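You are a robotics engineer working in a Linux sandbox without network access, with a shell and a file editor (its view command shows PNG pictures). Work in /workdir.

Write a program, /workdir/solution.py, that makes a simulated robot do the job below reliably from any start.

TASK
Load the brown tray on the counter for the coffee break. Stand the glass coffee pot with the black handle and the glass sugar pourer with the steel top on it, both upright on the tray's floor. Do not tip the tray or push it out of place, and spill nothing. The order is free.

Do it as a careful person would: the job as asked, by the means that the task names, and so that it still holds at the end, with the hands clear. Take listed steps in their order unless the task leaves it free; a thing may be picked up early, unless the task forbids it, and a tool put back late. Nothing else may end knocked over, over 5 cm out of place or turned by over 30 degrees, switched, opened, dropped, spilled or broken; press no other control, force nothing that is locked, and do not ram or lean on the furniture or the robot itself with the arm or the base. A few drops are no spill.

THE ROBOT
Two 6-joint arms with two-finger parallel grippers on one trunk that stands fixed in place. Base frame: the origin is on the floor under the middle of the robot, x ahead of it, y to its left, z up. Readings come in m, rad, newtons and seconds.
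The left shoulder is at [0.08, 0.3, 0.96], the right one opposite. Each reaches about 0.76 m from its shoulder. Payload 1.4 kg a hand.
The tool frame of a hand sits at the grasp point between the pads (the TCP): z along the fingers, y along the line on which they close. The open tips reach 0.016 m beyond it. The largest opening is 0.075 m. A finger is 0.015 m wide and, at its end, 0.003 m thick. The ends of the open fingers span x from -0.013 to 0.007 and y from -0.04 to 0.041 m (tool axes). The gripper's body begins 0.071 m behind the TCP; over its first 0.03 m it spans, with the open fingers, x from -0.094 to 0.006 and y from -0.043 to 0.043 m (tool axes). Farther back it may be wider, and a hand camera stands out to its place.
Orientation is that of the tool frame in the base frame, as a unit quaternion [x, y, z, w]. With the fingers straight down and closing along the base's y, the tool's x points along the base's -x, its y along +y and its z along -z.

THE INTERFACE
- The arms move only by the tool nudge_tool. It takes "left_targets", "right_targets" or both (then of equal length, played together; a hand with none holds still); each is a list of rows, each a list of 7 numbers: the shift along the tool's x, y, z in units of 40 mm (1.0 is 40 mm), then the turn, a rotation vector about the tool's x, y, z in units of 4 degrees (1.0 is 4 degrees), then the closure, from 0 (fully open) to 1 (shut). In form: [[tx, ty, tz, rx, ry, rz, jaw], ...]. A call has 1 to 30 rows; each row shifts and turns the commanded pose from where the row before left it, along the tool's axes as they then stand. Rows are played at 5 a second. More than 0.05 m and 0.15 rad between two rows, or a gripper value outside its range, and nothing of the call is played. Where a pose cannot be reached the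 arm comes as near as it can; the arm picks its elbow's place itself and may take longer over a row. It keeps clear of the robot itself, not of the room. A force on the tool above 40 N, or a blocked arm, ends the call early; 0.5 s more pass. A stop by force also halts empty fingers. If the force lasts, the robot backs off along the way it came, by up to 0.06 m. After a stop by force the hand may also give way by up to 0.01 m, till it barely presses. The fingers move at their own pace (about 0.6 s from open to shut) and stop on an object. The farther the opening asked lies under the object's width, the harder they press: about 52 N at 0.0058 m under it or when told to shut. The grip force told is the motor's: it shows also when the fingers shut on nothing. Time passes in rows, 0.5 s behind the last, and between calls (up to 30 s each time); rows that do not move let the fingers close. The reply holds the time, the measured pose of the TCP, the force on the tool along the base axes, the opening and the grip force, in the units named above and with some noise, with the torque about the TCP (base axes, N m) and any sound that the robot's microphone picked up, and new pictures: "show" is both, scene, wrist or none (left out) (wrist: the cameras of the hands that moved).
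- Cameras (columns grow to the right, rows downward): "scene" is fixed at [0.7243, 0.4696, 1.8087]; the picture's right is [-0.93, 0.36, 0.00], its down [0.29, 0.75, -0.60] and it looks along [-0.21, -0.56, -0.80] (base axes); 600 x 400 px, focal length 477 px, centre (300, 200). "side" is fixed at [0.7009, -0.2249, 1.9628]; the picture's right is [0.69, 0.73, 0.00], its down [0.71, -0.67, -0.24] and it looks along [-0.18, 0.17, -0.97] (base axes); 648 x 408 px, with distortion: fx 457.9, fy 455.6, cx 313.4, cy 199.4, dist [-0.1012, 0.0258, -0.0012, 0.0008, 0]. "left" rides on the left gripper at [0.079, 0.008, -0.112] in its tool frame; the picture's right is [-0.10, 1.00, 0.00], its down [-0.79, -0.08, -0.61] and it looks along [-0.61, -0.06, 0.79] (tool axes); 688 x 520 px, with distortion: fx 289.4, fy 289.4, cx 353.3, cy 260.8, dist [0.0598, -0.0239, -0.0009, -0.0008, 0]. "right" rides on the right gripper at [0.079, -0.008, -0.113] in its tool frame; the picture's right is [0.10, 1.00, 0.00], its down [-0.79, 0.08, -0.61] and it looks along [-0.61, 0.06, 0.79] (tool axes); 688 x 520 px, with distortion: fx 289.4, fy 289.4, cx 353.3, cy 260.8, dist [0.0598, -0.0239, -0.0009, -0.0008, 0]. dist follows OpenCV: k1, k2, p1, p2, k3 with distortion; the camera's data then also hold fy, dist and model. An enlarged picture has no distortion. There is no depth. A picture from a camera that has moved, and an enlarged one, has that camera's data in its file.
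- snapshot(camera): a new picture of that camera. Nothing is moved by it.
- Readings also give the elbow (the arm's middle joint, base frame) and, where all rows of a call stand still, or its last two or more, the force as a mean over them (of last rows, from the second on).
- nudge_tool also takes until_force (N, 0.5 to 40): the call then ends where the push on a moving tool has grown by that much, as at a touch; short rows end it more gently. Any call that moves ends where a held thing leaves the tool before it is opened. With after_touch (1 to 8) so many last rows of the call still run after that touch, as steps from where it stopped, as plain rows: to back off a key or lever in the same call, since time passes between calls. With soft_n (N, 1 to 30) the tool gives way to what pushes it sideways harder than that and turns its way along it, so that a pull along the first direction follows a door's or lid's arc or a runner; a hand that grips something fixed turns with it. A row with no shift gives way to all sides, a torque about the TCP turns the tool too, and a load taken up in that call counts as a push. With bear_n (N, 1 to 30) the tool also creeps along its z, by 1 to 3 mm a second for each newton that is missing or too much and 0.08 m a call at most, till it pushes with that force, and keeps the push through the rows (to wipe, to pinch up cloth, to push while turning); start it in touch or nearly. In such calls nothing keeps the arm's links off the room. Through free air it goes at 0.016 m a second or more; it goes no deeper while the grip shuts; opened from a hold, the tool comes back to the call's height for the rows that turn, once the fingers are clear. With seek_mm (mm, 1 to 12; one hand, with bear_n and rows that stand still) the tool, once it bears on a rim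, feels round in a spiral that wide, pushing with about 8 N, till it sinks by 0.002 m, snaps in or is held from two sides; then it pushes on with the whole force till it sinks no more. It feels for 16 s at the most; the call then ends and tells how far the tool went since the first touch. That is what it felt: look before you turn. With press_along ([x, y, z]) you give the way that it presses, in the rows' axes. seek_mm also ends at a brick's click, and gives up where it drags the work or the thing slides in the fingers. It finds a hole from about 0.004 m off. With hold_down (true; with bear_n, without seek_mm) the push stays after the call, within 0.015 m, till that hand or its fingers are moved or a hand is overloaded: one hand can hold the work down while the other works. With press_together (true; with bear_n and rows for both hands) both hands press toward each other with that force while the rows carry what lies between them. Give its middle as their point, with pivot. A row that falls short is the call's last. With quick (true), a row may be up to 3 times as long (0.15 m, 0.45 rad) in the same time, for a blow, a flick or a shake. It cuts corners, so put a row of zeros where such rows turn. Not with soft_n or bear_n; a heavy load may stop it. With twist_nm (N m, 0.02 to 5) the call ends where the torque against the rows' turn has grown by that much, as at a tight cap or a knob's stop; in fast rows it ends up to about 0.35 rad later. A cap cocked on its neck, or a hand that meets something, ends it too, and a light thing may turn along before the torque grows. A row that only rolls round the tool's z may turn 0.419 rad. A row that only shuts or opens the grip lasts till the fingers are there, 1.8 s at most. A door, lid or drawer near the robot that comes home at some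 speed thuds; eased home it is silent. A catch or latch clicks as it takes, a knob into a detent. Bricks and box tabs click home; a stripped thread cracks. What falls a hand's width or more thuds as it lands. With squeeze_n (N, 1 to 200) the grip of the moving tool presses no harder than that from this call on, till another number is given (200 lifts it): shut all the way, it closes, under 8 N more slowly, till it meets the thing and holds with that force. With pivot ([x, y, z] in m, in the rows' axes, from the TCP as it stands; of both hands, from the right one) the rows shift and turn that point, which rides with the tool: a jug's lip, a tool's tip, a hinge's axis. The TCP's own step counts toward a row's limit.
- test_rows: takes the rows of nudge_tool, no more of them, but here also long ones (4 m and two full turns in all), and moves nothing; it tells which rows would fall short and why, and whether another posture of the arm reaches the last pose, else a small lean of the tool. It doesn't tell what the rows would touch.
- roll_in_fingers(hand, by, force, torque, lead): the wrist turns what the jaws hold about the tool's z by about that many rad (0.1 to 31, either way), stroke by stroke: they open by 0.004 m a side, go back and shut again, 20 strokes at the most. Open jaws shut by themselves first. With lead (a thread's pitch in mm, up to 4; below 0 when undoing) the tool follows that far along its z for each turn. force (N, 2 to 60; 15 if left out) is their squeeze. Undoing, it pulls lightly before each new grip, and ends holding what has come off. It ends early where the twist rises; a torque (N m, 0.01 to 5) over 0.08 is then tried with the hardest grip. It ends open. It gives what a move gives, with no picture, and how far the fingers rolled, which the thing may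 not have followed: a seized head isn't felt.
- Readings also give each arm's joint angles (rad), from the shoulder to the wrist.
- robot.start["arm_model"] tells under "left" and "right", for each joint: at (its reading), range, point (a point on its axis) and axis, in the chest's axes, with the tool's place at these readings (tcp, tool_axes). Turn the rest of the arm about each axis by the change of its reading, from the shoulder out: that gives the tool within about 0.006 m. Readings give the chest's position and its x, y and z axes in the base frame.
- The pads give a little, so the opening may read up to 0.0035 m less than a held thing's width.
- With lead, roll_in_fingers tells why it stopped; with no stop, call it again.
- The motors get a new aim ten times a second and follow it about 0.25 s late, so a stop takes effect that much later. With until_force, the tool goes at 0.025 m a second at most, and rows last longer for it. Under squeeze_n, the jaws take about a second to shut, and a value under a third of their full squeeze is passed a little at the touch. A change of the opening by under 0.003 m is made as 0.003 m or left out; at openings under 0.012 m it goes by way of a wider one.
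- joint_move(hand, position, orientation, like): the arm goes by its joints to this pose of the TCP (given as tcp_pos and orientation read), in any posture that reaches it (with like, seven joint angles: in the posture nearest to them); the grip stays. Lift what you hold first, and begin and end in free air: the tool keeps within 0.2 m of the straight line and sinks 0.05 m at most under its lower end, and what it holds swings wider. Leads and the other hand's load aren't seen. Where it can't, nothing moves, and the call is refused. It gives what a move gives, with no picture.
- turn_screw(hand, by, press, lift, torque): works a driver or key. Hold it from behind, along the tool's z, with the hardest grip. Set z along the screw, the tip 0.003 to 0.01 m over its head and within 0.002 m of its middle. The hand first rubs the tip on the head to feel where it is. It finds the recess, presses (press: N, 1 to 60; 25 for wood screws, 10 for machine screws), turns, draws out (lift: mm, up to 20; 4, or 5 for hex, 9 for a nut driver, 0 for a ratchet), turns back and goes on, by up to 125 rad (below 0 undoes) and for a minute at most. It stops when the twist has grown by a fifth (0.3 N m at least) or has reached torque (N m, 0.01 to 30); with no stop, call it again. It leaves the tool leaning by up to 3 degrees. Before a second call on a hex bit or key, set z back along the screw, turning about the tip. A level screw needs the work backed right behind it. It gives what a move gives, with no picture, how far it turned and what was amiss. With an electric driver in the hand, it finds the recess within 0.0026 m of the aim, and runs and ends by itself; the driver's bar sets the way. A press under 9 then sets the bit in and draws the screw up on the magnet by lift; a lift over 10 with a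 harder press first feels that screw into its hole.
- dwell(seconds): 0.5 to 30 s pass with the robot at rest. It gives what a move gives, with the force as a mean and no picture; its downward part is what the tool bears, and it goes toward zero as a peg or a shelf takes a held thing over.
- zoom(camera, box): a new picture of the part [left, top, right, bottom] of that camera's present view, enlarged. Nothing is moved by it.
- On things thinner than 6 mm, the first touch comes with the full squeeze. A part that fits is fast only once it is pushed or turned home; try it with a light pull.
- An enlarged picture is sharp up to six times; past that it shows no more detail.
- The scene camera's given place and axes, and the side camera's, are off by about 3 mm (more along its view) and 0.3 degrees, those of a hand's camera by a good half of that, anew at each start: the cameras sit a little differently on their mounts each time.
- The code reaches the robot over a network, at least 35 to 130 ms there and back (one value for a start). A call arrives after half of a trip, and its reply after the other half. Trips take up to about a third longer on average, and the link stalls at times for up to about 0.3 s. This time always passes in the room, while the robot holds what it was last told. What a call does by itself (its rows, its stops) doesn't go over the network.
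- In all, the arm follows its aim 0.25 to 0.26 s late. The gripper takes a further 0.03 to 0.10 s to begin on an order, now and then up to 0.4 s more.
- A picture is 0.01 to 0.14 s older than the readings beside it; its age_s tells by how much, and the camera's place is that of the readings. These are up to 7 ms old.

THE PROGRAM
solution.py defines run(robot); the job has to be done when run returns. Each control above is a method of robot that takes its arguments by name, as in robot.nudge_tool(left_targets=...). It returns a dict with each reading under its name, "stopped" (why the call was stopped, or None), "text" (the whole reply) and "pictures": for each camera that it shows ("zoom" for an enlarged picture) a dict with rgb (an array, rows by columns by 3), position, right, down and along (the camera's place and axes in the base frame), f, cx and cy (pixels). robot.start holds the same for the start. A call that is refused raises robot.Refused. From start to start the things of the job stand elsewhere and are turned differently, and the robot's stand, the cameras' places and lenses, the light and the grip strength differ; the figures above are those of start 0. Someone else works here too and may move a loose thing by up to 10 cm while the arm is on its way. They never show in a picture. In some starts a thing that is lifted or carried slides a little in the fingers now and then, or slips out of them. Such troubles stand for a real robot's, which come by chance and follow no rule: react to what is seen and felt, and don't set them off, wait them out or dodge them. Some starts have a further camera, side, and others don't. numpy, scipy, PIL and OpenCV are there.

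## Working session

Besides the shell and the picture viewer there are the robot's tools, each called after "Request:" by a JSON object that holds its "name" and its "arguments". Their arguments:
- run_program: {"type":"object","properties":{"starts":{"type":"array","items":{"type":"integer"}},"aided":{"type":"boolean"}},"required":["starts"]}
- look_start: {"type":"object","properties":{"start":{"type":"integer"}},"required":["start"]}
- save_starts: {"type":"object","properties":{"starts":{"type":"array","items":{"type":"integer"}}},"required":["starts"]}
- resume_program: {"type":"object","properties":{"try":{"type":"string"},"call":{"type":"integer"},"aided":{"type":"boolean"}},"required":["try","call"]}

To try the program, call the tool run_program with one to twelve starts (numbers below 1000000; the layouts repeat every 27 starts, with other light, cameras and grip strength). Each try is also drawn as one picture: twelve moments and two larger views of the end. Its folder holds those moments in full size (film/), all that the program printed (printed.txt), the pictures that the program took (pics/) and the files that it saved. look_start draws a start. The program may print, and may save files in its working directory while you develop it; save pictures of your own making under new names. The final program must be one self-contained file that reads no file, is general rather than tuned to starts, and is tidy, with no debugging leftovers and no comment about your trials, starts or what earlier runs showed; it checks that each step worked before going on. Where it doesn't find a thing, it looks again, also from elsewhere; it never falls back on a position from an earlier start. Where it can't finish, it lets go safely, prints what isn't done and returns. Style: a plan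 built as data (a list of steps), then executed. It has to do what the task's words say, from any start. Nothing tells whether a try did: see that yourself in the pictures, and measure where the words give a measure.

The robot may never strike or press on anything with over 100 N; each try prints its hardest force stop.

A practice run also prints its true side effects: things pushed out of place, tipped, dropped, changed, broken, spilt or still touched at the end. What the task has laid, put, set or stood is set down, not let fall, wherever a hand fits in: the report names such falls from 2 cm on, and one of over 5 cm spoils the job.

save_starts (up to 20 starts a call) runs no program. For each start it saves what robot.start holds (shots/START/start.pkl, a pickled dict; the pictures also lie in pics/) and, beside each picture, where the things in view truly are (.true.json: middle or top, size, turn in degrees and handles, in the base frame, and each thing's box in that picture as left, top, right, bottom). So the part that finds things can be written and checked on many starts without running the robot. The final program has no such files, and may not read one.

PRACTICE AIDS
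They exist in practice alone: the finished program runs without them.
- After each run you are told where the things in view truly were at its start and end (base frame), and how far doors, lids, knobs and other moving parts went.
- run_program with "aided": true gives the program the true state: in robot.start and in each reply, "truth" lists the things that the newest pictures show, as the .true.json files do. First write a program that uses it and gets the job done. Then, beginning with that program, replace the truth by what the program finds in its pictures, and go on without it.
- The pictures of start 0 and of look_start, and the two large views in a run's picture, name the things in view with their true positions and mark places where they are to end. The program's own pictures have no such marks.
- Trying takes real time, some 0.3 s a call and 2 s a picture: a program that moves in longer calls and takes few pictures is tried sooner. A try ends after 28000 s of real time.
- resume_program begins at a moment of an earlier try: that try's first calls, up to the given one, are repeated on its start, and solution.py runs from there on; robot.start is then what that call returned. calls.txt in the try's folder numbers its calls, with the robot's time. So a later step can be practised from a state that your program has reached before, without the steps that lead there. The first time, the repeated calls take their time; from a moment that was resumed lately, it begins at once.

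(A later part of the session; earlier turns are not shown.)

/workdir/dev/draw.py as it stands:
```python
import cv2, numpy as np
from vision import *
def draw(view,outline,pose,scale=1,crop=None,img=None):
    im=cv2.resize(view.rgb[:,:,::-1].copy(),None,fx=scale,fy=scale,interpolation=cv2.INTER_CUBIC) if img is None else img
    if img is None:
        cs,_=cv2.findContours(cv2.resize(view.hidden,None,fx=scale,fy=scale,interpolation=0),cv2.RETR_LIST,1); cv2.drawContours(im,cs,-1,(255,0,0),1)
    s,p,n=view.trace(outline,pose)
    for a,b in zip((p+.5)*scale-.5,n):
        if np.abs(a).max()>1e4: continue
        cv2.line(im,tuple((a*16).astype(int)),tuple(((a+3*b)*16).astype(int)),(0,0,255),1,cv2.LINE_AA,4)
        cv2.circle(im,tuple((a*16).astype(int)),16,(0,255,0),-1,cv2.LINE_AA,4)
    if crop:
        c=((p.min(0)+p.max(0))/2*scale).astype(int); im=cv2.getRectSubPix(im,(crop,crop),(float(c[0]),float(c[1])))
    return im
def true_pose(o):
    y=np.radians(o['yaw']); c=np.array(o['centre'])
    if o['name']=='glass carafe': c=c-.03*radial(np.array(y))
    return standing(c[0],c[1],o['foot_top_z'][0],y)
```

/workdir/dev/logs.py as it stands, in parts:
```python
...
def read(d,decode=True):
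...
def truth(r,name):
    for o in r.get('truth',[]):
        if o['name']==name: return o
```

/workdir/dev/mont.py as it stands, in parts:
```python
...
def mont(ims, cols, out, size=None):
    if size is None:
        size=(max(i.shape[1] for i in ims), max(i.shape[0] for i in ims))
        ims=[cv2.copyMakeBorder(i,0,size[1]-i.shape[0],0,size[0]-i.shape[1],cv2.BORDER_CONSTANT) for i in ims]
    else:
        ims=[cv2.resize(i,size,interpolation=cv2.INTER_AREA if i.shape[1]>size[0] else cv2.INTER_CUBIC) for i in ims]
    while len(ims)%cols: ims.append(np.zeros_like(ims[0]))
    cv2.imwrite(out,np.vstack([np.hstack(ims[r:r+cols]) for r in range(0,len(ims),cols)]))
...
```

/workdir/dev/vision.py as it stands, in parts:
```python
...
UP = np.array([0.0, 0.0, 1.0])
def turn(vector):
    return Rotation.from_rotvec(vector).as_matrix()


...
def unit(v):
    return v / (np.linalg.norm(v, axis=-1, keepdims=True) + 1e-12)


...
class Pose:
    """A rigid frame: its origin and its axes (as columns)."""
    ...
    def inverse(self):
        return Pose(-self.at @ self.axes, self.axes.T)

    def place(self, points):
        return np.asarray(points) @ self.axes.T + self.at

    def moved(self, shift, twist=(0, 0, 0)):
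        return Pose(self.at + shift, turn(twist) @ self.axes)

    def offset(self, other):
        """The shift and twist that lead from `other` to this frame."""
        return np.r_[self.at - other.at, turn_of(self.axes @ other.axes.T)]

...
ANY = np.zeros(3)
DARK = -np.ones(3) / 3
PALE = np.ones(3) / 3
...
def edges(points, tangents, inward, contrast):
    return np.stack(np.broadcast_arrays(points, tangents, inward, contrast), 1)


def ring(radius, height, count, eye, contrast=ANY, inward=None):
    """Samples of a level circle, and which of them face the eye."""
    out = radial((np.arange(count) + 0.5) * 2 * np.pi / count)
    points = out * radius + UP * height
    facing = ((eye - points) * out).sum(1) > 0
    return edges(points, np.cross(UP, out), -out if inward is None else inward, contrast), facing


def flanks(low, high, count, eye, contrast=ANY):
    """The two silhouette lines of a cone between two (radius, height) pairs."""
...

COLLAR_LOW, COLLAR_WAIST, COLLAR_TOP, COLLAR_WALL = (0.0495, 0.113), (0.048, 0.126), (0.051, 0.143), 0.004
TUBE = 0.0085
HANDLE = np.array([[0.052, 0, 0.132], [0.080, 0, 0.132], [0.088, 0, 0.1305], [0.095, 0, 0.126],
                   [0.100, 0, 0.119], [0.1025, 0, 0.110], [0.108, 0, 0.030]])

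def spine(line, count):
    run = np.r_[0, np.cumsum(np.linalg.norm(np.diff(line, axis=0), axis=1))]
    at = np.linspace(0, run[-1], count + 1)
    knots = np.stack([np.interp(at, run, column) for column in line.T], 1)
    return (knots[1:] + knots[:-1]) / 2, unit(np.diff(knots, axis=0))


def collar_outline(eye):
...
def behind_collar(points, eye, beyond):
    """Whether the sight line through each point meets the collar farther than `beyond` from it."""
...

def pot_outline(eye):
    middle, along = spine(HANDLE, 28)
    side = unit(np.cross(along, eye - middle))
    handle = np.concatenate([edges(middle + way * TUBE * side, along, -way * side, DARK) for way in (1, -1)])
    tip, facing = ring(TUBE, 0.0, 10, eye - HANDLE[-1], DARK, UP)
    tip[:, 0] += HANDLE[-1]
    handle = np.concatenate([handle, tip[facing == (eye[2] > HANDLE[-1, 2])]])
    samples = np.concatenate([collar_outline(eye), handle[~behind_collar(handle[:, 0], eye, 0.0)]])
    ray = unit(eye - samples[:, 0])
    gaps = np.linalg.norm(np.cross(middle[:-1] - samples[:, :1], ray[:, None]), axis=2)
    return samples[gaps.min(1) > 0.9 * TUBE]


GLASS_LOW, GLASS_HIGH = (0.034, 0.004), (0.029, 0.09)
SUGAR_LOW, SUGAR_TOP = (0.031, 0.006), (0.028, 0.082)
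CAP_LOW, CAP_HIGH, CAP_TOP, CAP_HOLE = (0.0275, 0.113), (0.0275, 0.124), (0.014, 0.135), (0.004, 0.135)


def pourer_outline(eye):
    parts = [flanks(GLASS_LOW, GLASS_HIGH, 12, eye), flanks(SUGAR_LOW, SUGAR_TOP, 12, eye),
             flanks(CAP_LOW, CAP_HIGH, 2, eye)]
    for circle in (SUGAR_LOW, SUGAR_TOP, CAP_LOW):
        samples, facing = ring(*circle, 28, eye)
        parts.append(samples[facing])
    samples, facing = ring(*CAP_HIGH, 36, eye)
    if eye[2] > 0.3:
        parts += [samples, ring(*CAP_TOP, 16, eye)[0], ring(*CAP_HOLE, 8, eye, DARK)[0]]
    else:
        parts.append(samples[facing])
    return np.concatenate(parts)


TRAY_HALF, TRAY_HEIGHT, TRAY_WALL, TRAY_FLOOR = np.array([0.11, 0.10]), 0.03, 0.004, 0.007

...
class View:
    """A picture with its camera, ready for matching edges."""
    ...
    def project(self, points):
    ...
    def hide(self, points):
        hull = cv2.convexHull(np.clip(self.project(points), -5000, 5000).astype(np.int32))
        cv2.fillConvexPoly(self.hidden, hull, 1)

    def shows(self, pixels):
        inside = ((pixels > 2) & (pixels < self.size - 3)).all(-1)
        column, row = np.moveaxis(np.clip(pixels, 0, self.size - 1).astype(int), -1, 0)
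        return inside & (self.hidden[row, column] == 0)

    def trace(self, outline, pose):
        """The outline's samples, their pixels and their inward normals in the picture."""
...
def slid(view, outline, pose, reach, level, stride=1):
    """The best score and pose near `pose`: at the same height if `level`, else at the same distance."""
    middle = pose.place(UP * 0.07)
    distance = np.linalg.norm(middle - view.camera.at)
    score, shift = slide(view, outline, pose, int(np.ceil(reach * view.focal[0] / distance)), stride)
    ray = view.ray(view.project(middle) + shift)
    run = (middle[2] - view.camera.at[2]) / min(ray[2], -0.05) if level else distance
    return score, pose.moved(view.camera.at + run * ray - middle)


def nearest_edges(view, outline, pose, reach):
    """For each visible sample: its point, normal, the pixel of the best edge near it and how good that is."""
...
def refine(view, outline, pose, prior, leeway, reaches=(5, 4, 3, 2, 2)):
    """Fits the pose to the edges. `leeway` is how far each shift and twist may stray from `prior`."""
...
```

View /workdir/view/a.png

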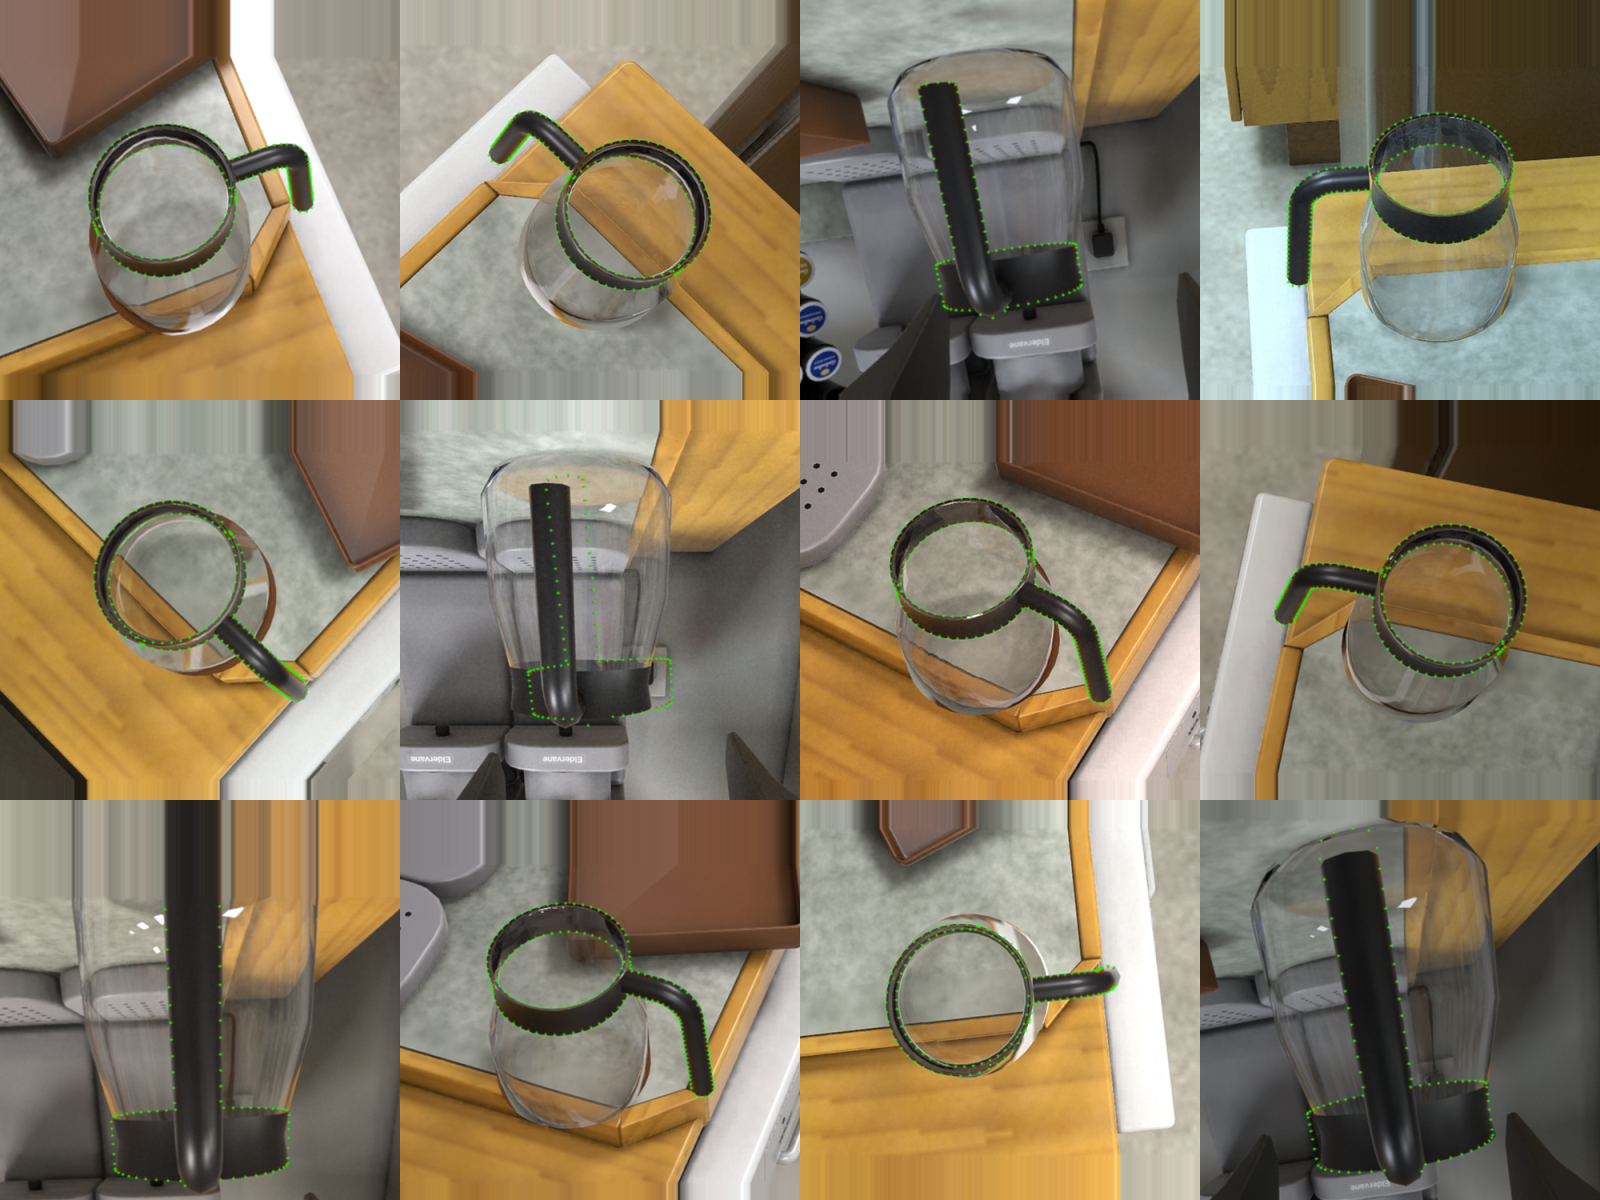

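```bash
cd /workdir; python3 - <<'E'
import re
s=open('dev/vision.py').read()
s=s.replace("""COLLAR_LOW, COLLAR_WAIST, COLLAR_TOP, COLLAR_WALL = (0.0495, 0.113), (0.048, 0.126), (0.051, 0.143), 0.004
TUBE = 0.0085
HANDLE = np.array([[0.052, 0, 0.132], [0.080, 0, 0.132], [0.088, 0, 0.1305], [0.095, 0, 0.126],
                   [0.100, 0, 0.119], [0.1025, 0, 0.110], [0.108, 0, 0.030]])""",
"""COLLAR_LOW, COLLAR_WAIST, COLLAR_TOP, COLLAR_WALL = (0.0506, 0.1146), (0.0492, 0.126), (0.0513, 0.143), 0.003
TUBE = 0.0085
HANDLE = np.array([[0.052, 0, 0.1338], [0.080, 0, 0.1338], [0.088, 0, 0.1315], [0.095, 0, 0.126],
                   [0.100, 0, 0.119], [0.1022, 0, 0.110], [0.108, 0, 0.030]])""")
a=s.index("def pot_outline"); b=s.index("GLASS_LOW, GLASS_HIGH =")
s=s[:a]+'''def pot_outline(eye):
    middle, along = spine(HANDLE, 28)
    ray = unit(eye - middle)
    side = unit(np.cross(along, ray))
    parts = []
    for step in range(8):
        out = side * np.cos(step * np.pi / 4) + np.cross(ray, side) * np.sin(step * np.pi / 4)
        parts.append(edges(middle + TUBE * out, np.cross(ray, out), -out, DARK)[:None if step % 4 == 0 else 16])
    tip, facing = ring(TUBE, 0.0, 12, eye - HANDLE[-1], DARK, UP)
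    tip[:, 0] += HANDLE[-1]
    handle = np.concatenate(parts + [tip[facing == (eye[2] > HANDLE[-1, 2])]])
    samples = np.concatenate([collar_outline(eye), handle[~behind_collar(handle[:, 0], eye, 0.0)]])
    gaps = np.linalg.norm(np.cross(middle[:-2] - samples[:, :1], unit(eye - samples[:, :1])), axis=2)
    return samples[gaps.min(1) > 0.96 * TUBE]


'''+s[b:]
s=s.replace("""GLASS_LOW, GLASS_HIGH = (0.034, 0.004), (0.029, 0.09)
SUGAR_LOW, SUGAR_TOP = (0.031, 0.006), (0.028, 0.082)
CAP_LOW, CAP_HIGH, CAP_TOP, CAP_HOLE = (0.0275, 0.113), (0.0275, 0.124), (0.014, 0.135), (0.004, 0.135)""",
"""GLASS_LOW, GLASS_HIGH = (0.0341, 0.004), (0.0295, 0.09)
SUGAR_LOW, SUGAR_TOP = (0.0313, 0.006), (0.0276, 0.082)
CAP_LOW, CAP_HIGH, CAP_TOP, CAP_HOLE = (0.0268, 0.114), (0.0273, 0.124), (0.0134, 0.135), (0.0028, 0.135)""")
s=s.replace("""    run = (middle[2] - view.camera.at[2]) / min(ray[2], -0.05) if level else distance
    return score, pose.moved(view.camera.at + run * ray - middle)
""","""    if level:
        return score, pose.moved(view.camera.at - middle + ray * (middle[2] - view.camera.at[2]) / min(ray[2], -0.05))
    return score, pose.swung(np.cross(unit(middle - view.camera.at), ray), view.camera.at)
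""")
s=s.replace('''    def offset(self, other):''','''    def swung(self, twist, pivot):
        return Pose(pivot + turn(twist) @ (self.at - pivot), turn(twist) @ self.axes)

    def offset(self, other):''')
s+='''

def hide_gripper(view, tool, opening):
    for side in (1, -1):
        tip = [[x, side * (opening / 2 + y), 0.018] for x in (-0.015, 0.002) for y in (-0.002, 0.005)]
        root = [[x, side * (opening / 2 + y), -0.062] for x in (-0.09, 0.008) for y in (-0.003, 0.033)]
        view.hide(tool.place(tip + root))
    view.hide(tool.place([[x, y, z] for x in (-0.09, 0.008) for y in (-0.07, 0.07) for z in (-0.06, -0.1)]))


def match_close(view, outline, guess, spans, reach):
    """Fits a thing in a hand camera's picture. `spans`: the rolls, pitches, yaws and ranges to start from."""
    middle = guess.place(UP * 0.07)
    ahead = unit(middle - view.camera.at)
    across = unit(np.cross(UP, ahead))
    starts = [slid(view, outline, guess.swung(np.radians(roll * ahead + pitch * across + yaw * UP), middle)
                   .moved(ahead * farther), reach, False, 2)
              for roll, pitch, yaw, farther in itertools.product(*spans)]
    starts.sort(key=lambda start: -start[0])
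    leeway = [0.03, 0.03, 0.03, 0.08, 0.08, 0.1]
    fits = [refine(view, outline, pose, guess, leeway, (6, 5, 4, 3, 2, 2)) for _, pose in starts[:6]]
    return max(fits, key=lambda fit: fit.quality)
'''
s="import itertools\n\n"+s
open('dev/vision.py','w').write(s)
E
cat > dev/t2.py <<'E'
import sys,glob,time; sys.path.insert(0,'dev')
from draw import *; from mont import mont; from logs import *
np.set_printoptions(precision=1,suppress=True,linewidth=200)
name=sys.argv[1]; side='left' if 'carafe' in name else 'right'
out={'glass carafe':pot_outline,'sugar pourer':pourer_outline}[name]
ims=[]
for d in sorted(glob.glob('runs/007_start*')):
    for tag,fn,kw,r in read(d):
        if tag==name and fn=='nudge_tool':
            o=truth(r,name); v=View(r['pictures'][side],1.2); t=true_pose(o)
            tool=Pose(r[side+'_tcp_pos'],Rotation.from_quat(r[side+'_orientation']).as_matrix())
            hide_gripper(v,tool,r[side+'_width']); t0=time.time()
            f=match_close(v,out,t,([-5,-2.5,0,2.5,5],[-4,0,4],[-4,-2,0,2,4] if side=='left' else [0],[-.008,.008]),.04)
            if side=='right': f.pose=Pose(f.pose.at,f.pose.axes)
            true_tool=t@f.pose.inverse()@tool
            print(d[9:],'q %.2f share %.2f'%(f.quality,f.share),'tool err',true_tool.offset(tool)*[1e3,1e3,1e3,57,57,57],'spread',f.spread*[1e3,1e3,1e3,57,57,57],'%.1fs'%(time.time()-t0))
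            ims.append(draw(v,out,f.pose,1.5)[:600,230:830])
mont(ims[:12],4,'view/%s.png'%side,(450,450))
E
python3 dev/t2.py 'glass carafe' & python3 dev/t2.py 'sugar pourer' > /tmp/s.txt; wait; cat /tmp/s.txt
```

```text
start0 q 0.66 share 1.00 tool err [ 2.1  3.8 -8.2  2.8  1.   1.3] spread [2.4 1.2 0.5 0.4 0.4 0.5] 1.3s
start0 q 0.62 share 0.97 tool err [ 0.7  3.9 -7.   2.6  1.4 -0.2] spread [2.1 1.4 0.4 0.5 0.4 0.5] 1.2s
start1 q 0.71 share 1.00 tool err [-11.   -0.9   2.2  -5.7  -1.9   1.5] spread [2.1 1.2 0.4 0.4 0.4 0.5] 1.3s
start1 q 0.60 share 1.00 tool err [  5.7 -14.8   2.   -5.5  -2.3   3.5] spread [3.  1.3 0.4 0.5 0.5 0.5] 1.3s
start15 q 0.70 share 1.00 tool err [-13.   -2.1  14.4  -3.   -1.3  -0.1] spread [2.5 1.  0.5 0.4 0.6 0.4] 1.3s
start15 q 0.70 share 0.91 tool err [-13.2  -3.9  10.   -3.1  -3.6  -0.6] spread [1.8 0.9 0.4 0.4 0.5 0.3] 1.3s
start19 q 0.67 share 1.00 tool err [  2.2   2.7 -11.2   4.6   1.4  -0. ] spread [2.1 1.1 0.5 0.4 0.4 0.5] 1.3s
start19 q 0.72 share 0.99 tool err [ 3.3  1.  -9.8  4.4  1.4 -0.2] spread [1.4 0.9 0.4 0.3 0.3 0.4] 1.3s
start24 q 0.68 share 1.00 tool err [  0.4   1.8 -13.6   4.2   1.6  -0.3] spread [2.  1.1 0.5 0.4 0.4 0.5] 1.3s
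start24 q 0.71 share 0.97 tool err [  0.5  -0.3 -13.6   3.8   2.1  -0.5] spread [1.4 1.  0.4 0.3 0.3 0.4] 1.3s
start28 q 0.69 share 1.00 tool err [-10.   -1.7  13.7  -5.6   0.3   1.9] spread [2.9 1.1 0.6 0.4 0.6 0.4] 1.3s
start28 q 0.74 share 0.96 tool err [-7.9 -3.1  7.3 -5.7 -2.3  1.5] spread [1.5 0.9 0.4 0.3 0.4 0.3] 1.4s
start4 q 0.72 share 1.00 tool err [  7.1   8.8 -21.4   2.9   3.4  -0.7] spread [1.9 1.1 0.6 0.4 0.4 0.4] 1.3s
start4 q 0.73 share 1.00 tool err [  7.    6.5 -21.3   2.3   3.6  -1.1] spread [1.2 0.9 0.4 0.3 0.3 0.4] 1.4s
start7 q 0.71 share 1.00 tool err [ -2.    3.7 -23.1   4.9   3.8   0.1] spread [2.  1.1 0.6 0.4 0.4 0.5] 1.3s
start7 q 0.70 share 0.95 tool err [ -0.5   0.9 -22.6   4.6   3.9  -0.1] spread [1.3 1.  0.4 0.3 0.3 0.4] 1.4s
start0 q 0.46 share 1.00 tool err [-11.7  -0.7  17.5   0.7  -0.5  -0. ] spread [1.6 0.6 0.6 0.5 1.6 5.7] 0.9s
start0 q 0.51 share 1.00 tool err [-7.5  0.2 17.4  0.9  1.   0. ] spread [1.  0.4 0.4 0.4 1.2 5.7] 0.9s
start1 q 0.49 share 1.00 tool err [-7.6 -1.5 15.1 -2.3  0.7 -0. ] spread [1.5 0.5 0.6 0.5 1.6 5.7] 0.9s
start1 q 0.51 share 1.00 tool err [-11.   -3.4  -0.9  -2.   -0.9   0. ] spread [2.1 0.4 0.5 0.4 1.3 5.7] 1.0s
start15 q 0.45 share 1.00 tool err [ -8.9  -4.  -17.2   0.3   1.1   0. ] spread [3.1 0.6 0.8 0.7 2.1 5.7] 0.9s
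start15 q 0.46 share 1.00 tool err [-9.  -4.  -2.5  1.2  2.6 -0.1] spread [1.4 0.4 0.4 0.5 1.3 5.7] 0.9s
start19 q 0.50 share 1.00 tool err [-7.1 -3.4  3.3  1.2  1.6  0. ] spread [2.  0.8 0.6 0.7 1.7 5.7] 0.9s
start19 q 0.53 share 1.00 tool err [-4.7 -1.6  4.3  0.4  3.4 -0. ] spread [1.2 0.5 0.4 0.6 1.1 5.7] 1.0s
start24 q 0.42 share 1.00 tool err [ -8.1   4.4 -26.2   3.3   3.   -0. ] spread [3.4 0.8 0.9 0.8 1.8 5.7] 0.9s
start24 q 0.43 share 1.00 tool err [ -8.1   5.5 -12.3   3.5   3.6  -0. ] spread [1.4 0.5 0.4 0.6 1.3 5.7] 1.0s
start28 q 0.50 share 1.00 tool err [-15.1  -0.2  12.3  -2.2  -0.2  -0. ] spread [1.6 0.6 0.6 0.6 1.7 5.7] 0.9s
start28 q 0.50 share 1.00 tool err [-10.7  -0.4  -2.   -2.3  -1.    0. ] spread [2.  0.4 0.5 0.4 1.3 5.7] 1.0s
start4 q 0.46 share 1.00 tool err [-19.1   5.2  14.1   0.6  -2.2   0. ] spread [1.7 0.7 0.5 0.7 1.7 5.7] 0.9s
start4 q 0.47 share 1.00 tool err [-3.1  4.  15.1  0.4  1.5  0. ] spread [1.2 0.4 0.4 0.5 1.2 5.7] 1.0s
start7 q 0.48 share 1.00 tool err [-7.1 -4.9  1.5 -0.1 -0.1 -0. ] spread [3.1 1.2 0.7 0.7 1.6 5.7] 0.9s
start7 q 0.47 share 1.00 tool err [-5.8 -3.4  0.4 -0.1 -0.3  0. ] spread [1.9 0.7 0.5 0.5 1.2 5.7] 1.0s
```

View /workdir/view/left.png

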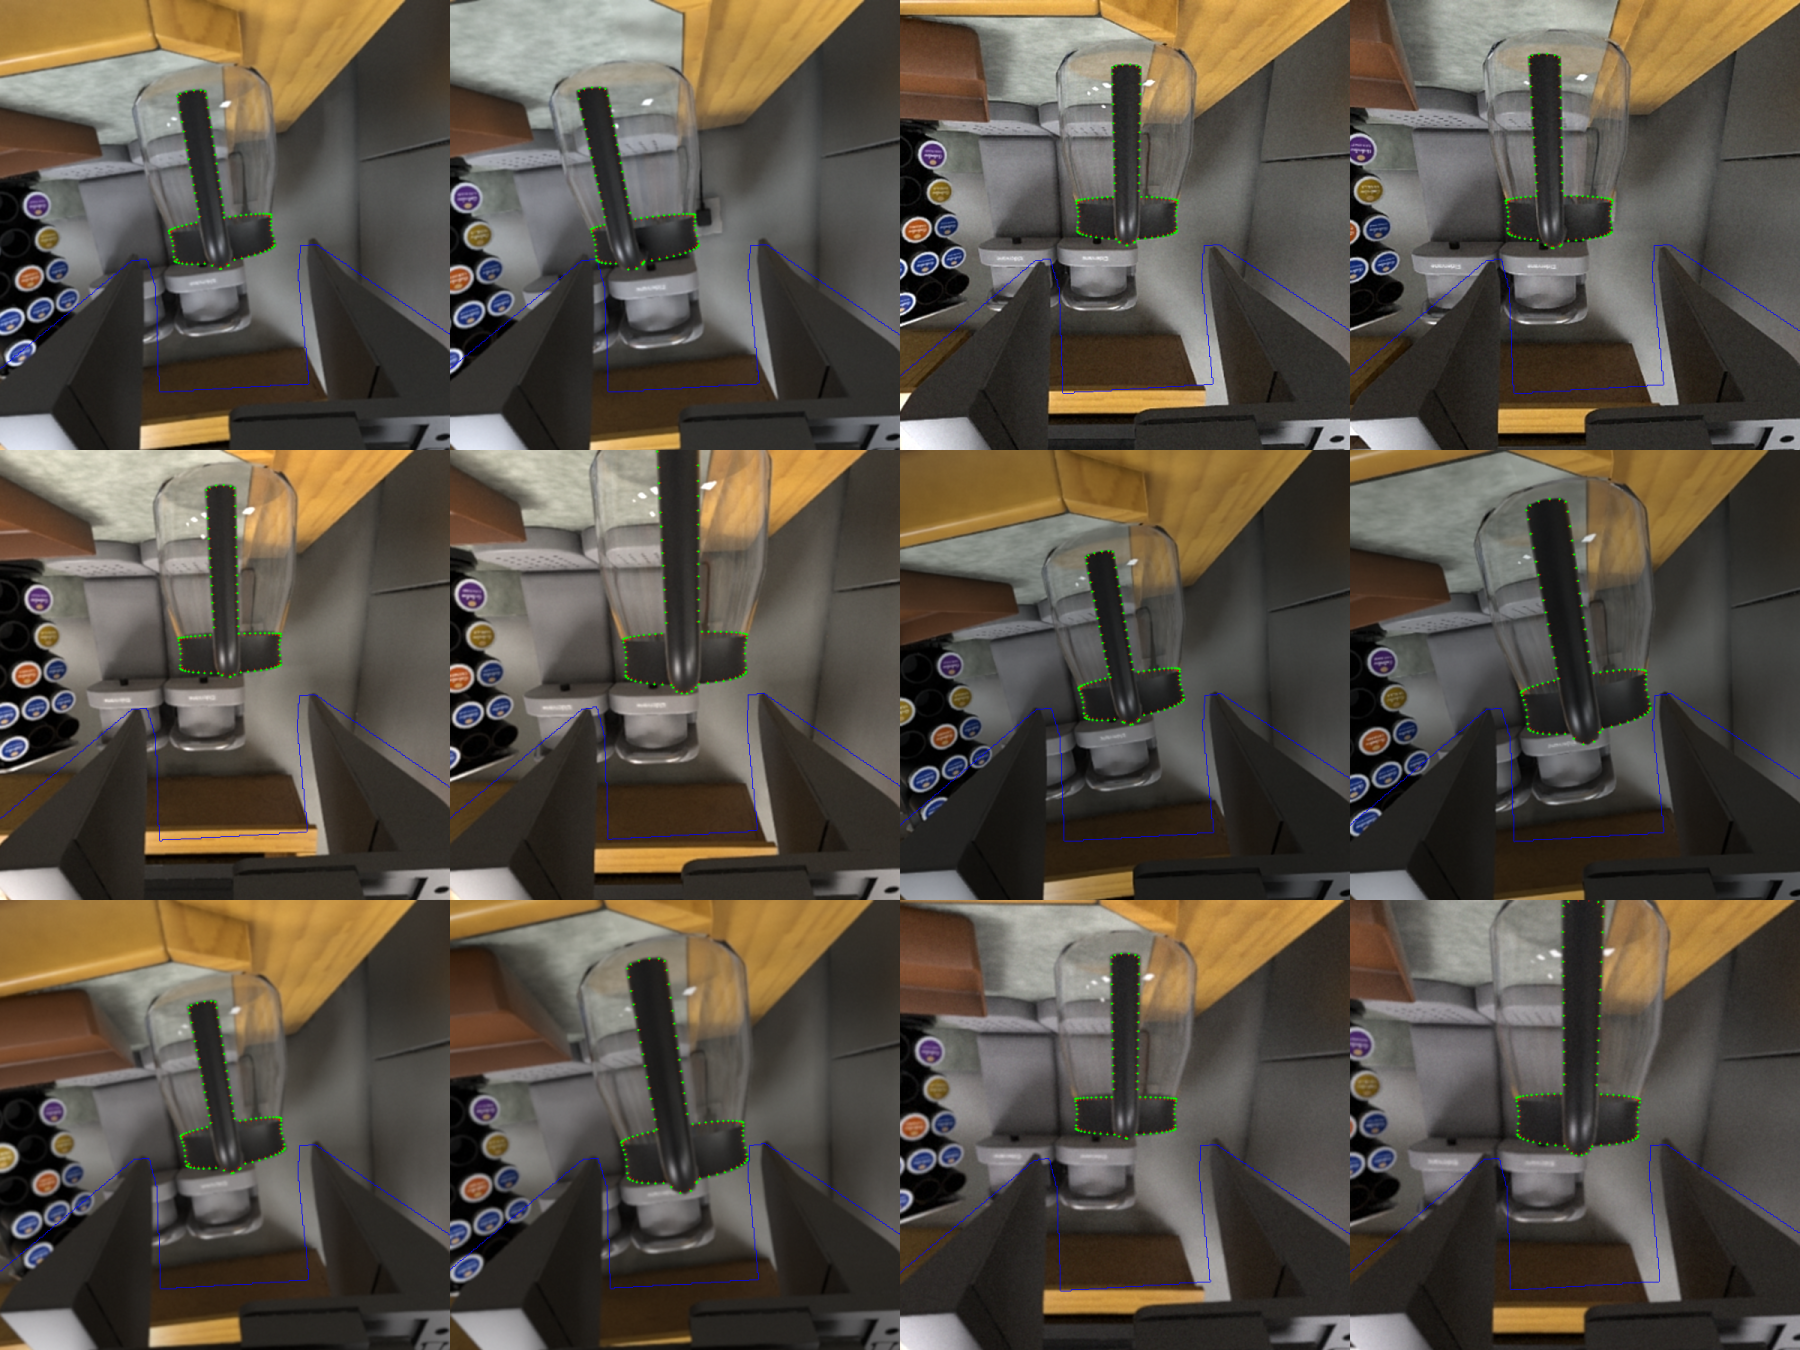

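View /workdir/view/right.png

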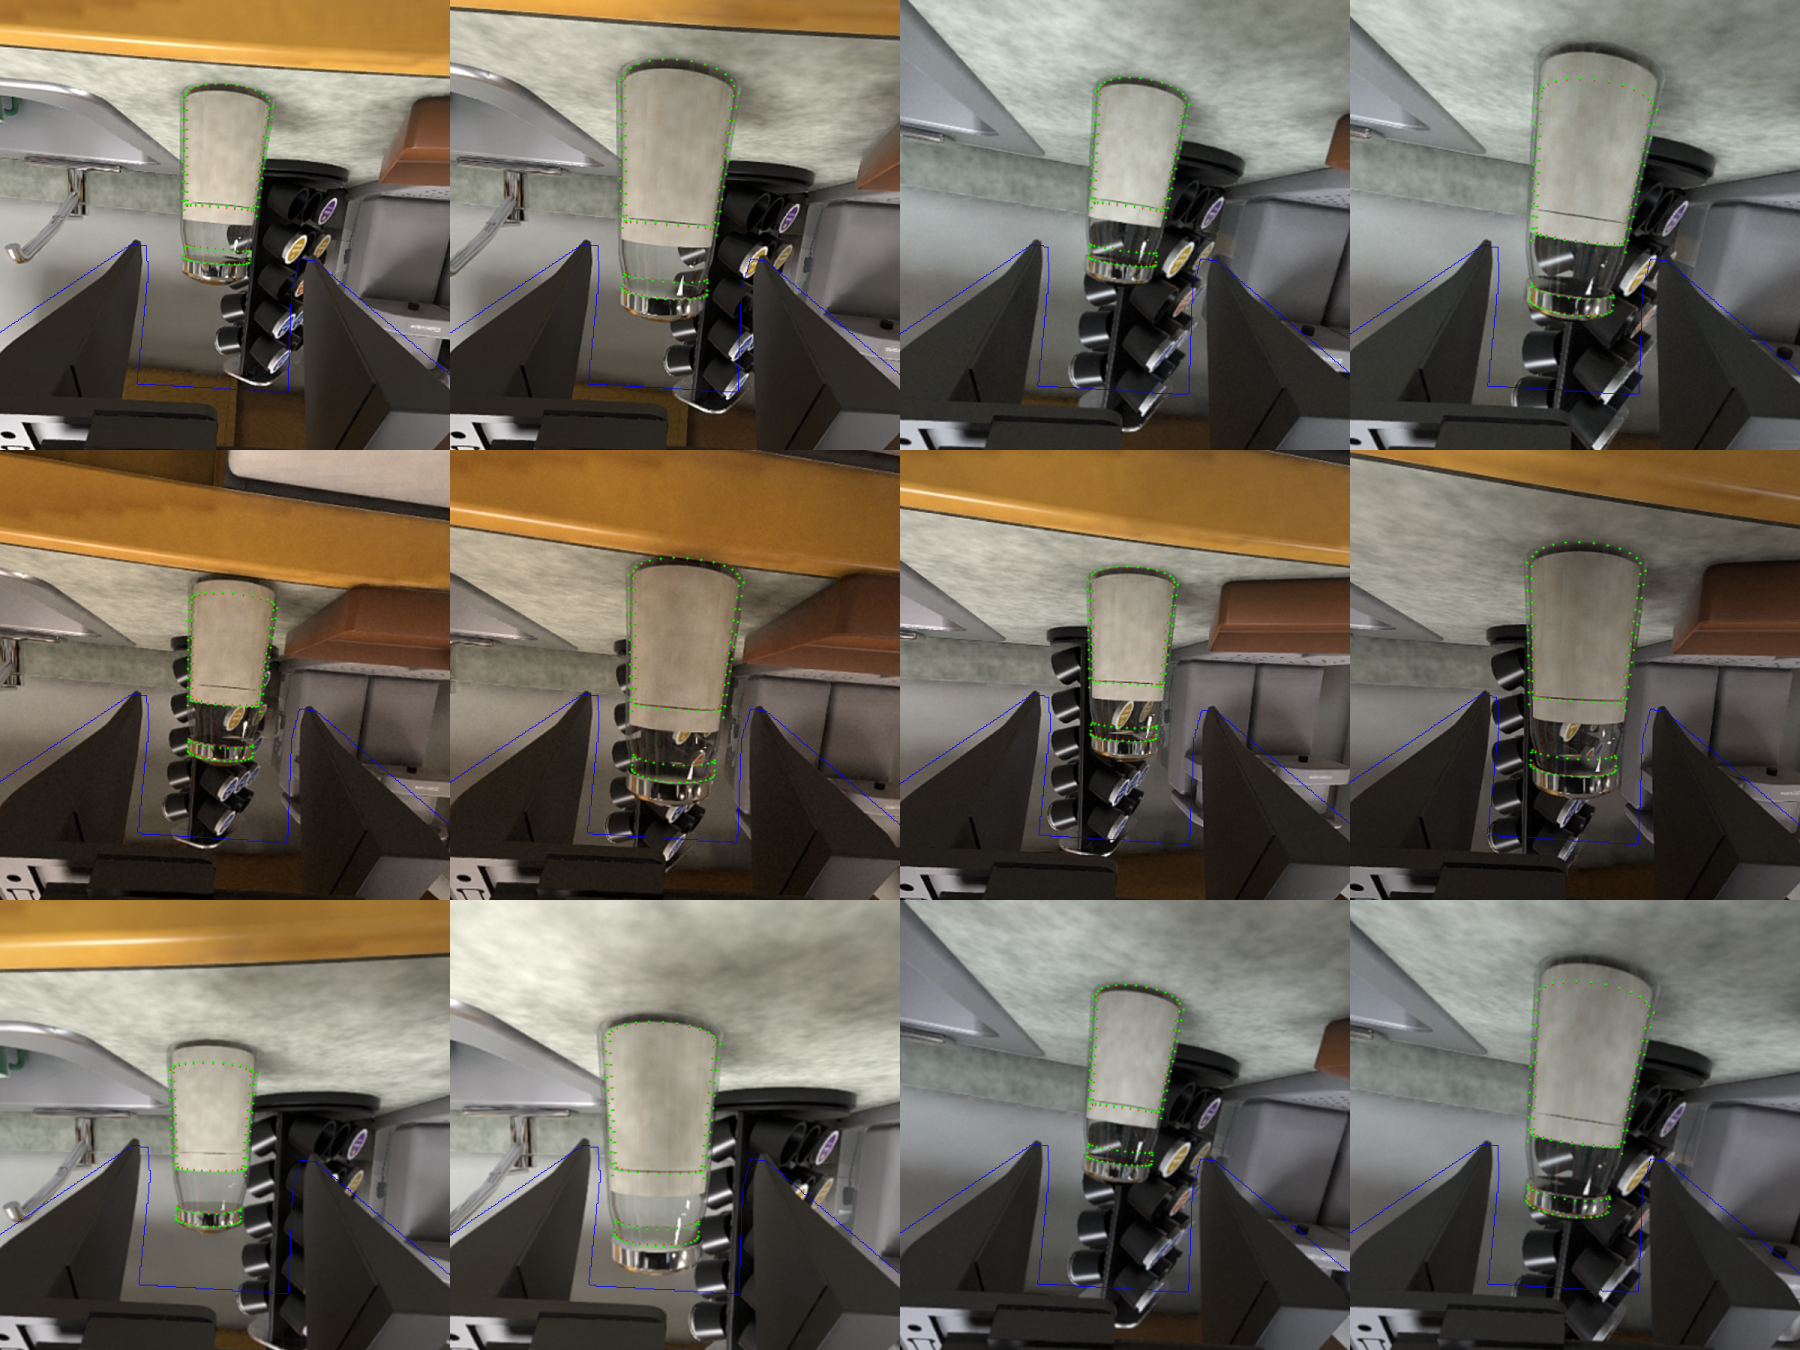

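```bash
cd /workdir; python3 - <<'E'
s=open('dev/vision.py').read()
a=s.index("def pourer_outline"); b=s.index("TRAY_HALF, TRAY_HEIGHT")
s=s[:a]+'''def near_half(circle, count, eye, contrast=ANY, inward=None):
    samples, facing = ring(*circle, count, eye, contrast, inward)
    return samples[facing]


def pourer_outline(eye):
    parts = [flanks(SUGAR_LOW, SUGAR_TOP, 14, eye), flanks(CAP_LOW, CAP_HIGH, 3, eye),
             near_half(SUGAR_LOW, 44, eye, PALE, UP), near_half(SUGAR_TOP, 36, eye), near_half(CAP_LOW, 32, eye)]
    if eye[2] > 0.3:
        parts += [flanks(GLASS_LOW, GLASS_HIGH, 8, eye), ring(*CAP_HIGH, 36, eye)[0],
                  ring(*CAP_TOP, 16, eye)[0], ring(*CAP_HOLE, 8, eye, DARK)[0]]
    else:
        parts += [near_half(CAP_HIGH, 32, eye), near_half(GLASS_FOOT, 28, eye, DARK, UP)]
    return np.concatenate(parts)


'''+s[b:]
s=s.replace("GLASS_LOW, GLASS_HIGH = (0.0341, 0.004), (0.0295, 0.09)","GLASS_FOOT, GLASS_LOW, GLASS_HIGH = (0.032, 0.0), (0.0341, 0.004), (0.0295, 0.09)")
open('dev/vision.py','w').write(s)
E
cat > dev/t3.py <<'E'
import sys,glob,time; sys.path.insert(0,'dev')
from draw import *; from mont import mont; from logs import *
np.set_printoptions(precision=1,suppress=True,linewidth=200)
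name='sugar pourer'; side='right'; out=pourer_outline
ims=[]
for d in sorted(glob.glob('runs/007_start*')):
    for tag,fn,kw,r in read(d):
        if tag==name and fn=='nudge_tool': last=r
        if tag==name and (fn=='nudge_tool' or kw.get('camera')=='right'):
            o=truth(last,name); z=fn=='zoom'; v=View(r['pictures']['zoom' if z else side],1.8 if z else 1.2); t=true_pose(o)
            tool=Pose(last[side+'_tcp_pos'],Rotation.from_quat(last[side+'_orientation']).as_matrix())
            hide_gripper(v,tool,last[side+'_width']); t0=time.time()
            f=match_close(v,out,t,([-5,-2.5,0,2.5,5],[-4,0,4],[0],[-.018,-.012,-.006,0,.006,.012,.018]),.04)
            true_tool=t@f.pose.inverse()@tool
            print(d[9:],'q %.2f'%f.quality,'tool err',true_tool.offset(tool)*[1e3,1e3,1e3,57,57,57])
            if z:
                e=f.pose.inverse().place(v.camera.at); u=unit(np.cross(UP,e)); fw=unit(e*[1,1,0])
                U,W=np.meshgrid(np.arange(-45,45,.25),np.arange(150,-20,-.25))
                m=v.project(f.pose.place(1e-3*(U[...,None]*u+W[...,None]*UP))).astype(np.float32)
                im=cv2.remap(v.rgb[:,:,::-1].copy(),m[...,0],m[...,1],cv2.INTER_CUBIC)
                s=out(e)[:,0]; k=(e@fw)/((e-s)@fw); q=e+(s-e)*k[:,None]
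                for a,b in zip(q@u,q[:,2]): cv2.circle(im,(int(a*4e3+180),int(600-b*4e3)),1,(0,255,0),-1)
                ims.append(im)
mont(ims[:5],5,'view/right.png')
E
python3 dev/t3.py
```

```text
start0 q 0.43 tool err [12.7 -4.   9.4  2.4  1.6  0. ]
start0 q 0.38 tool err [-6.9  0.6 17.2  0.7  0.7  0. ]
start0 q 0.37 tool err [-7.7  2.  16.  -0.2 -0.9  0. ]
start1 q 0.42 tool err [-10.6   2.1  21.4  -4.    4.    0. ]
start1 q 0.46 tool err [ 3.1 -0.3  3.3 -2.  -1.2 -0. ]
start1 q 0.49 tool err [-3.8 -0.2 12.7 -3.7 -0.1 -0. ]
start15 q 0.41 tool err [  2.   -1.9 -18.9   2.1  -0.6  -0.4]
start15 q 0.44 tool err [-16.1  -1.6  -1.   -0.6   4.4   0. ]
start15 q 0.37 tool err [-17.4  -1.7  -1.    0.    4.   -0. ]
start19 q 0.48 tool err [  3.8  -1.3 -12.8   3.5  -0.9  -0. ]
start19 q 0.47 tool err [ -0.2  -1.9 -12.2   1.5  -4.   -0. ]
start19 q 0.38 tool err [-0.1 -2.3 -8.2  1.3 -0.7  0. ]
start24 q 0.41 tool err [  9.8   1.7 -29.7   4.   -0.7  -0. ]
start24 q 0.37 tool err [  1.2   5.  -25.8   2.4   0.8   0. ]
start24 q 0.29 tool err [  6.1   4.4 -23.    4.    3.1   0. ]
start28 q 0.42 tool err [-19.2   1.7  17.6  -3.    2.6  -0. ]
start28 q 0.43 tool err [-18.2  -1.8  -3.5  -2.   -1.7  -0. ]
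start28 q 0.41 tool err [-10.    0.9  11.3  -3.6  -0.2   0. ]
start4 q 0.43 tool err [-23.2   3.1  23.8   1.8   2.2   0. ]
start4 q 0.36 tool err [-2.7  3.5 14.9  0.7  0.9  0. ]
start4 q 0.44 tool err [-1.4  2.8 14.9  1.   0.5  0.1]
start7 q 0.42 tool err [ 5.5  1.1  5.7 -0.3  0.6 -0.3]
start7 q 0.44 tool err [ 3.   0.5  3.5  0.5 -0.3 -0.1]
start7 q 0.37 tool err [-12.8  -7.   -1.2   0.7  -1.2   0. ]
```

View /workdir/view/right.png

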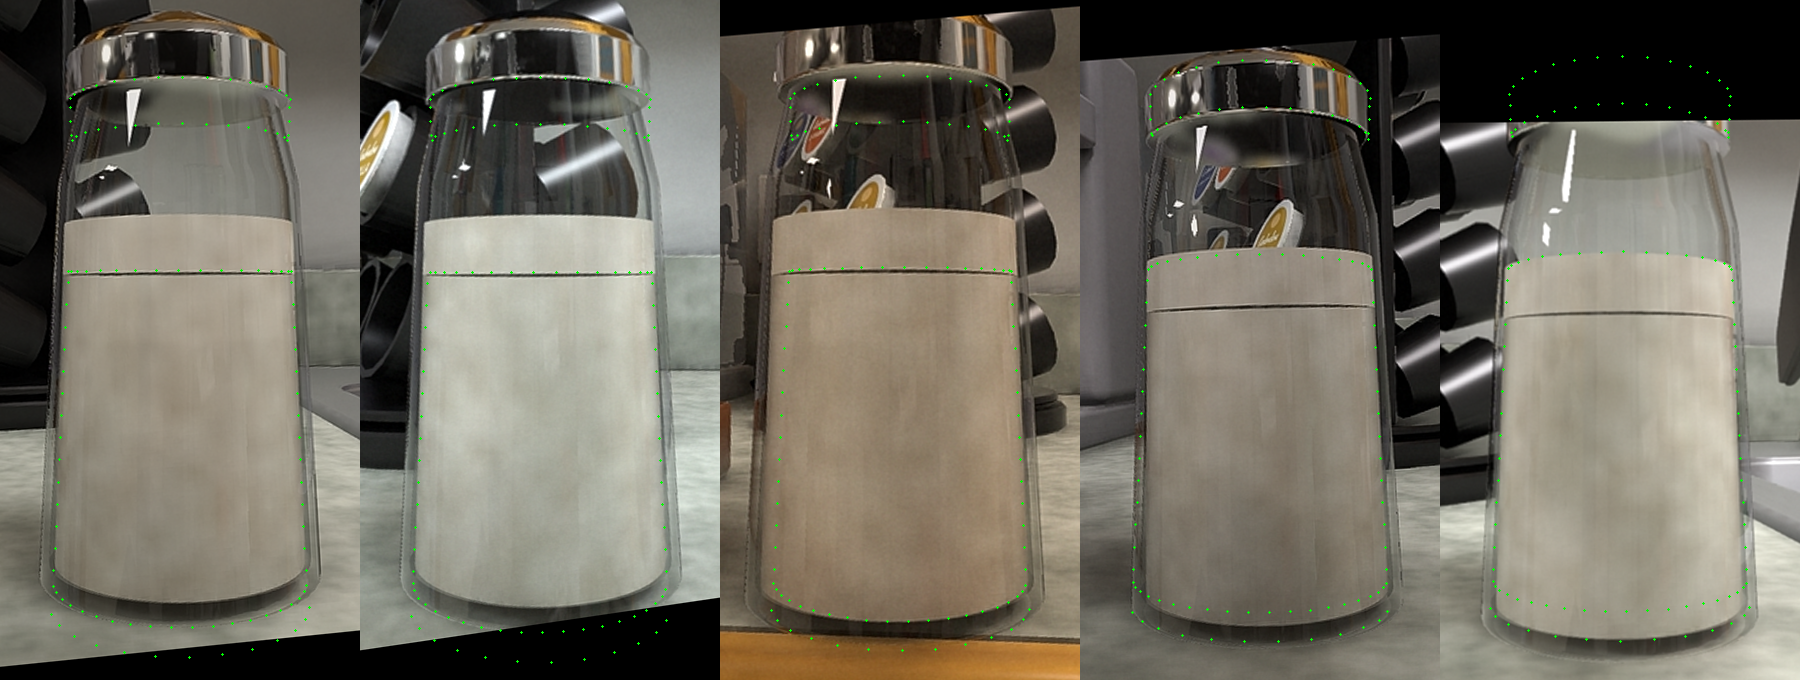

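```bash
cd /workdir; sed -i 's/^SUGAR_LOW, SUGAR_TOP = .*/SUGAR_LOW, SUGAR_TOP = (0.0308, 0.0055), (0.0278, 0.088)/; s/^CAP_LOW, CAP_HIGH, CAP_TOP, CAP_HOLE = .*/CAP_LOW, CAP_HIGH, CAP_TOP, CAP_HOLE = (0.0272, 0.116), (0.0272, 0.127), (0.0134, 0.135), (0.0028, 0.135)/' dev/vision.py
cat > dev/calib2.py <<'E'
import sys,glob; sys.path.insert(0,'dev')
import vision as V
from draw import *; from mont import mont; from logs import *
np.set_printoptions(precision=1,suppress=True,linewidth=200)
name=sys.argv[1]; side='left' if 'carafe' in name else 'right'
out={'glass carafe':V.pot_outline,'fruit tray':V.tray_outline,'sugar pourer':V.pourer_outline}[name]
S=[]
for d in sorted(glob.glob('runs/007_start*')):
    for tag,fn,kw,r in read(d):
        if tag!=name: continue
        if fn=='nudge_tool': last=r
        hand=fn=='nudge_tool' or kw['camera']==side
        o=truth(last if hand else r,name); t=true_pose(o); z=fn=='zoom'; tool=None
        v=View(r['pictures']['zoom' if z else side],1.5 if z else 1.0)
        if hand:
            tool=Pose(last[side+'_tcp_pos'],Rotation.from_quat(last[side+'_orientation']).as_matrix()); hide_gripper(v,tool,last[side+'_width'])
            f=match_close(v,out,t,([-5,-2.5,0,2.5,5],[-4,0,4],[-4,-2,0,2,4] if side=='left' else [0],[-.008,.008] if side=='left' else [-.012,-.006,0,.006,.012]),.04); lee=[.02,.02,.02,.07,.07,.1]
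        else:
            lee=[.006,.006,.006,.004,.004,.1]; f=refine(v,out,slid(v,out,t,.02,False,2)[1],t,lee,(10,8,6,4,3,2))
        S.append([v,t,f.pose,np.array(lee),tool,d[9:]+' '+fn])
def add(key,dx):
    nm,idx=key
    if idx is None: setattr(V,nm,getattr(V,nm)+dx)
    else: a=np.array(getattr(V,nm),float); a[idx]+=dx; setattr(V,nm,a)
keys={'glass carafe':[('COLLAR_LOW',0),('COLLAR_LOW',1),('COLLAR_WAIST',0),('COLLAR_TOP',0),('COLLAR_WALL',None),('TUBE',None),('HANDLE',(0,2)),('HANDLE',(1,2)),('HANDLE',(2,2)),('HANDLE',(3,2)),('HANDLE',(4,0)),('HANDLE',(5,0)),('HANDLE',(6,0)),('HANDLE',(6,2))],
'sugar pourer':[(a,i) for a in ('GLASS_FOOT','GLASS_LOW','GLASS_HIGH','SUGAR_LOW','SUGAR_TOP','CAP_LOW','CAP_HIGH','CAP_TOP','CAP_HOLE') for i in (0,1) if (a,i) not in (('GLASS_FOOT',1),('GLASS_LOW',1),('GLASS_HIGH',1),('CAP_TOP',1))],
'fruit tray':[('TRAY_HALF',0),('TRAY_HALF',1),('TRAY_HEIGHT',None)]}[name]
K=len(keys)
for it,reach in enumerate((6,6,5,4,4,3,3,3,2,2)):
    H=np.eye(K)/.002**2; g=np.zeros(K); q=[]
    for s in S:
        v,t,p,lee=s[:4]; f=refine(v,out,p,t,lee,(reach,reach)); p=s[2]=f.pose; q.append(f.quality)
        smp,px,n=v.trace(out,p); seen=v.shows(px)&v.shows(px-3*n)
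        pts,n,found,like,_=nearest_edges(v,out,p,reach); eye=p.inverse().place(v.camera.at)
        res=lambda P,pose: ((v.project(pose.place(P))-found)*n).sum(1)
        r0=res(pts,p); w=like/(1+(r0/(.35*reach))**2)**2/2
        Jp=np.stack([(res(pts,p.moved(e[:3],e[3:]))-r0)/1e-6 for e in 1e-6*np.eye(6)],1); Js=[]
        for k in keys:
            add(k,1e-7); o=out(eye); add(k,-1e-7)
            Js.append((res(o[seen,0],p)-r0)/1e-7 if len(o)==len(smp) else 0*r0)
        Js=np.array(Js).T; A=np.linalg.inv(Jp.T@(w[:,None]*Jp)+np.diag(lee**-2.)); B=Js.T@(w[:,None]*Jp)
        H+=Js.T@(w[:,None]*Js)-B@A@B.T; g+=Js.T@(w*r0)-B@A@(Jp.T@(w*r0)+p.offset(t)/lee**2)
    for k,dx in zip(keys,-np.linalg.solve(H,g)): add(k,1.3*dx)
print('q',np.mean(q))
for nm in dict.fromkeys(k[0] for k in keys): print(nm,np.round(getattr(V,nm),4).tolist())
U=[1e3,1e3,1e3,57,57,57]
fx=np.array([s[2].offset(s[1])*U for s in S if not s[4]]); print('fixed mean',fx.mean(0),'std',fx.std(0),[round(float(a),2) for a,s in zip(q,S) if not s[4]])
for s,qq in zip(S,q):
    if s[4]: print(s[5],(s[1]@s[2].inverse()@s[4]).offset(s[4])*U,round(qq,2))
E
python3 dev/calib2.py 'sugar pourer' & python3 dev/calib2.py 'glass carafe' > /tmp/s.txt; wait; head -8 /tmp/s.txt
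```

```text
Still running in the background as job /tmp/bash_jobs.1000/60ea63054f43 (pid 1798).
```

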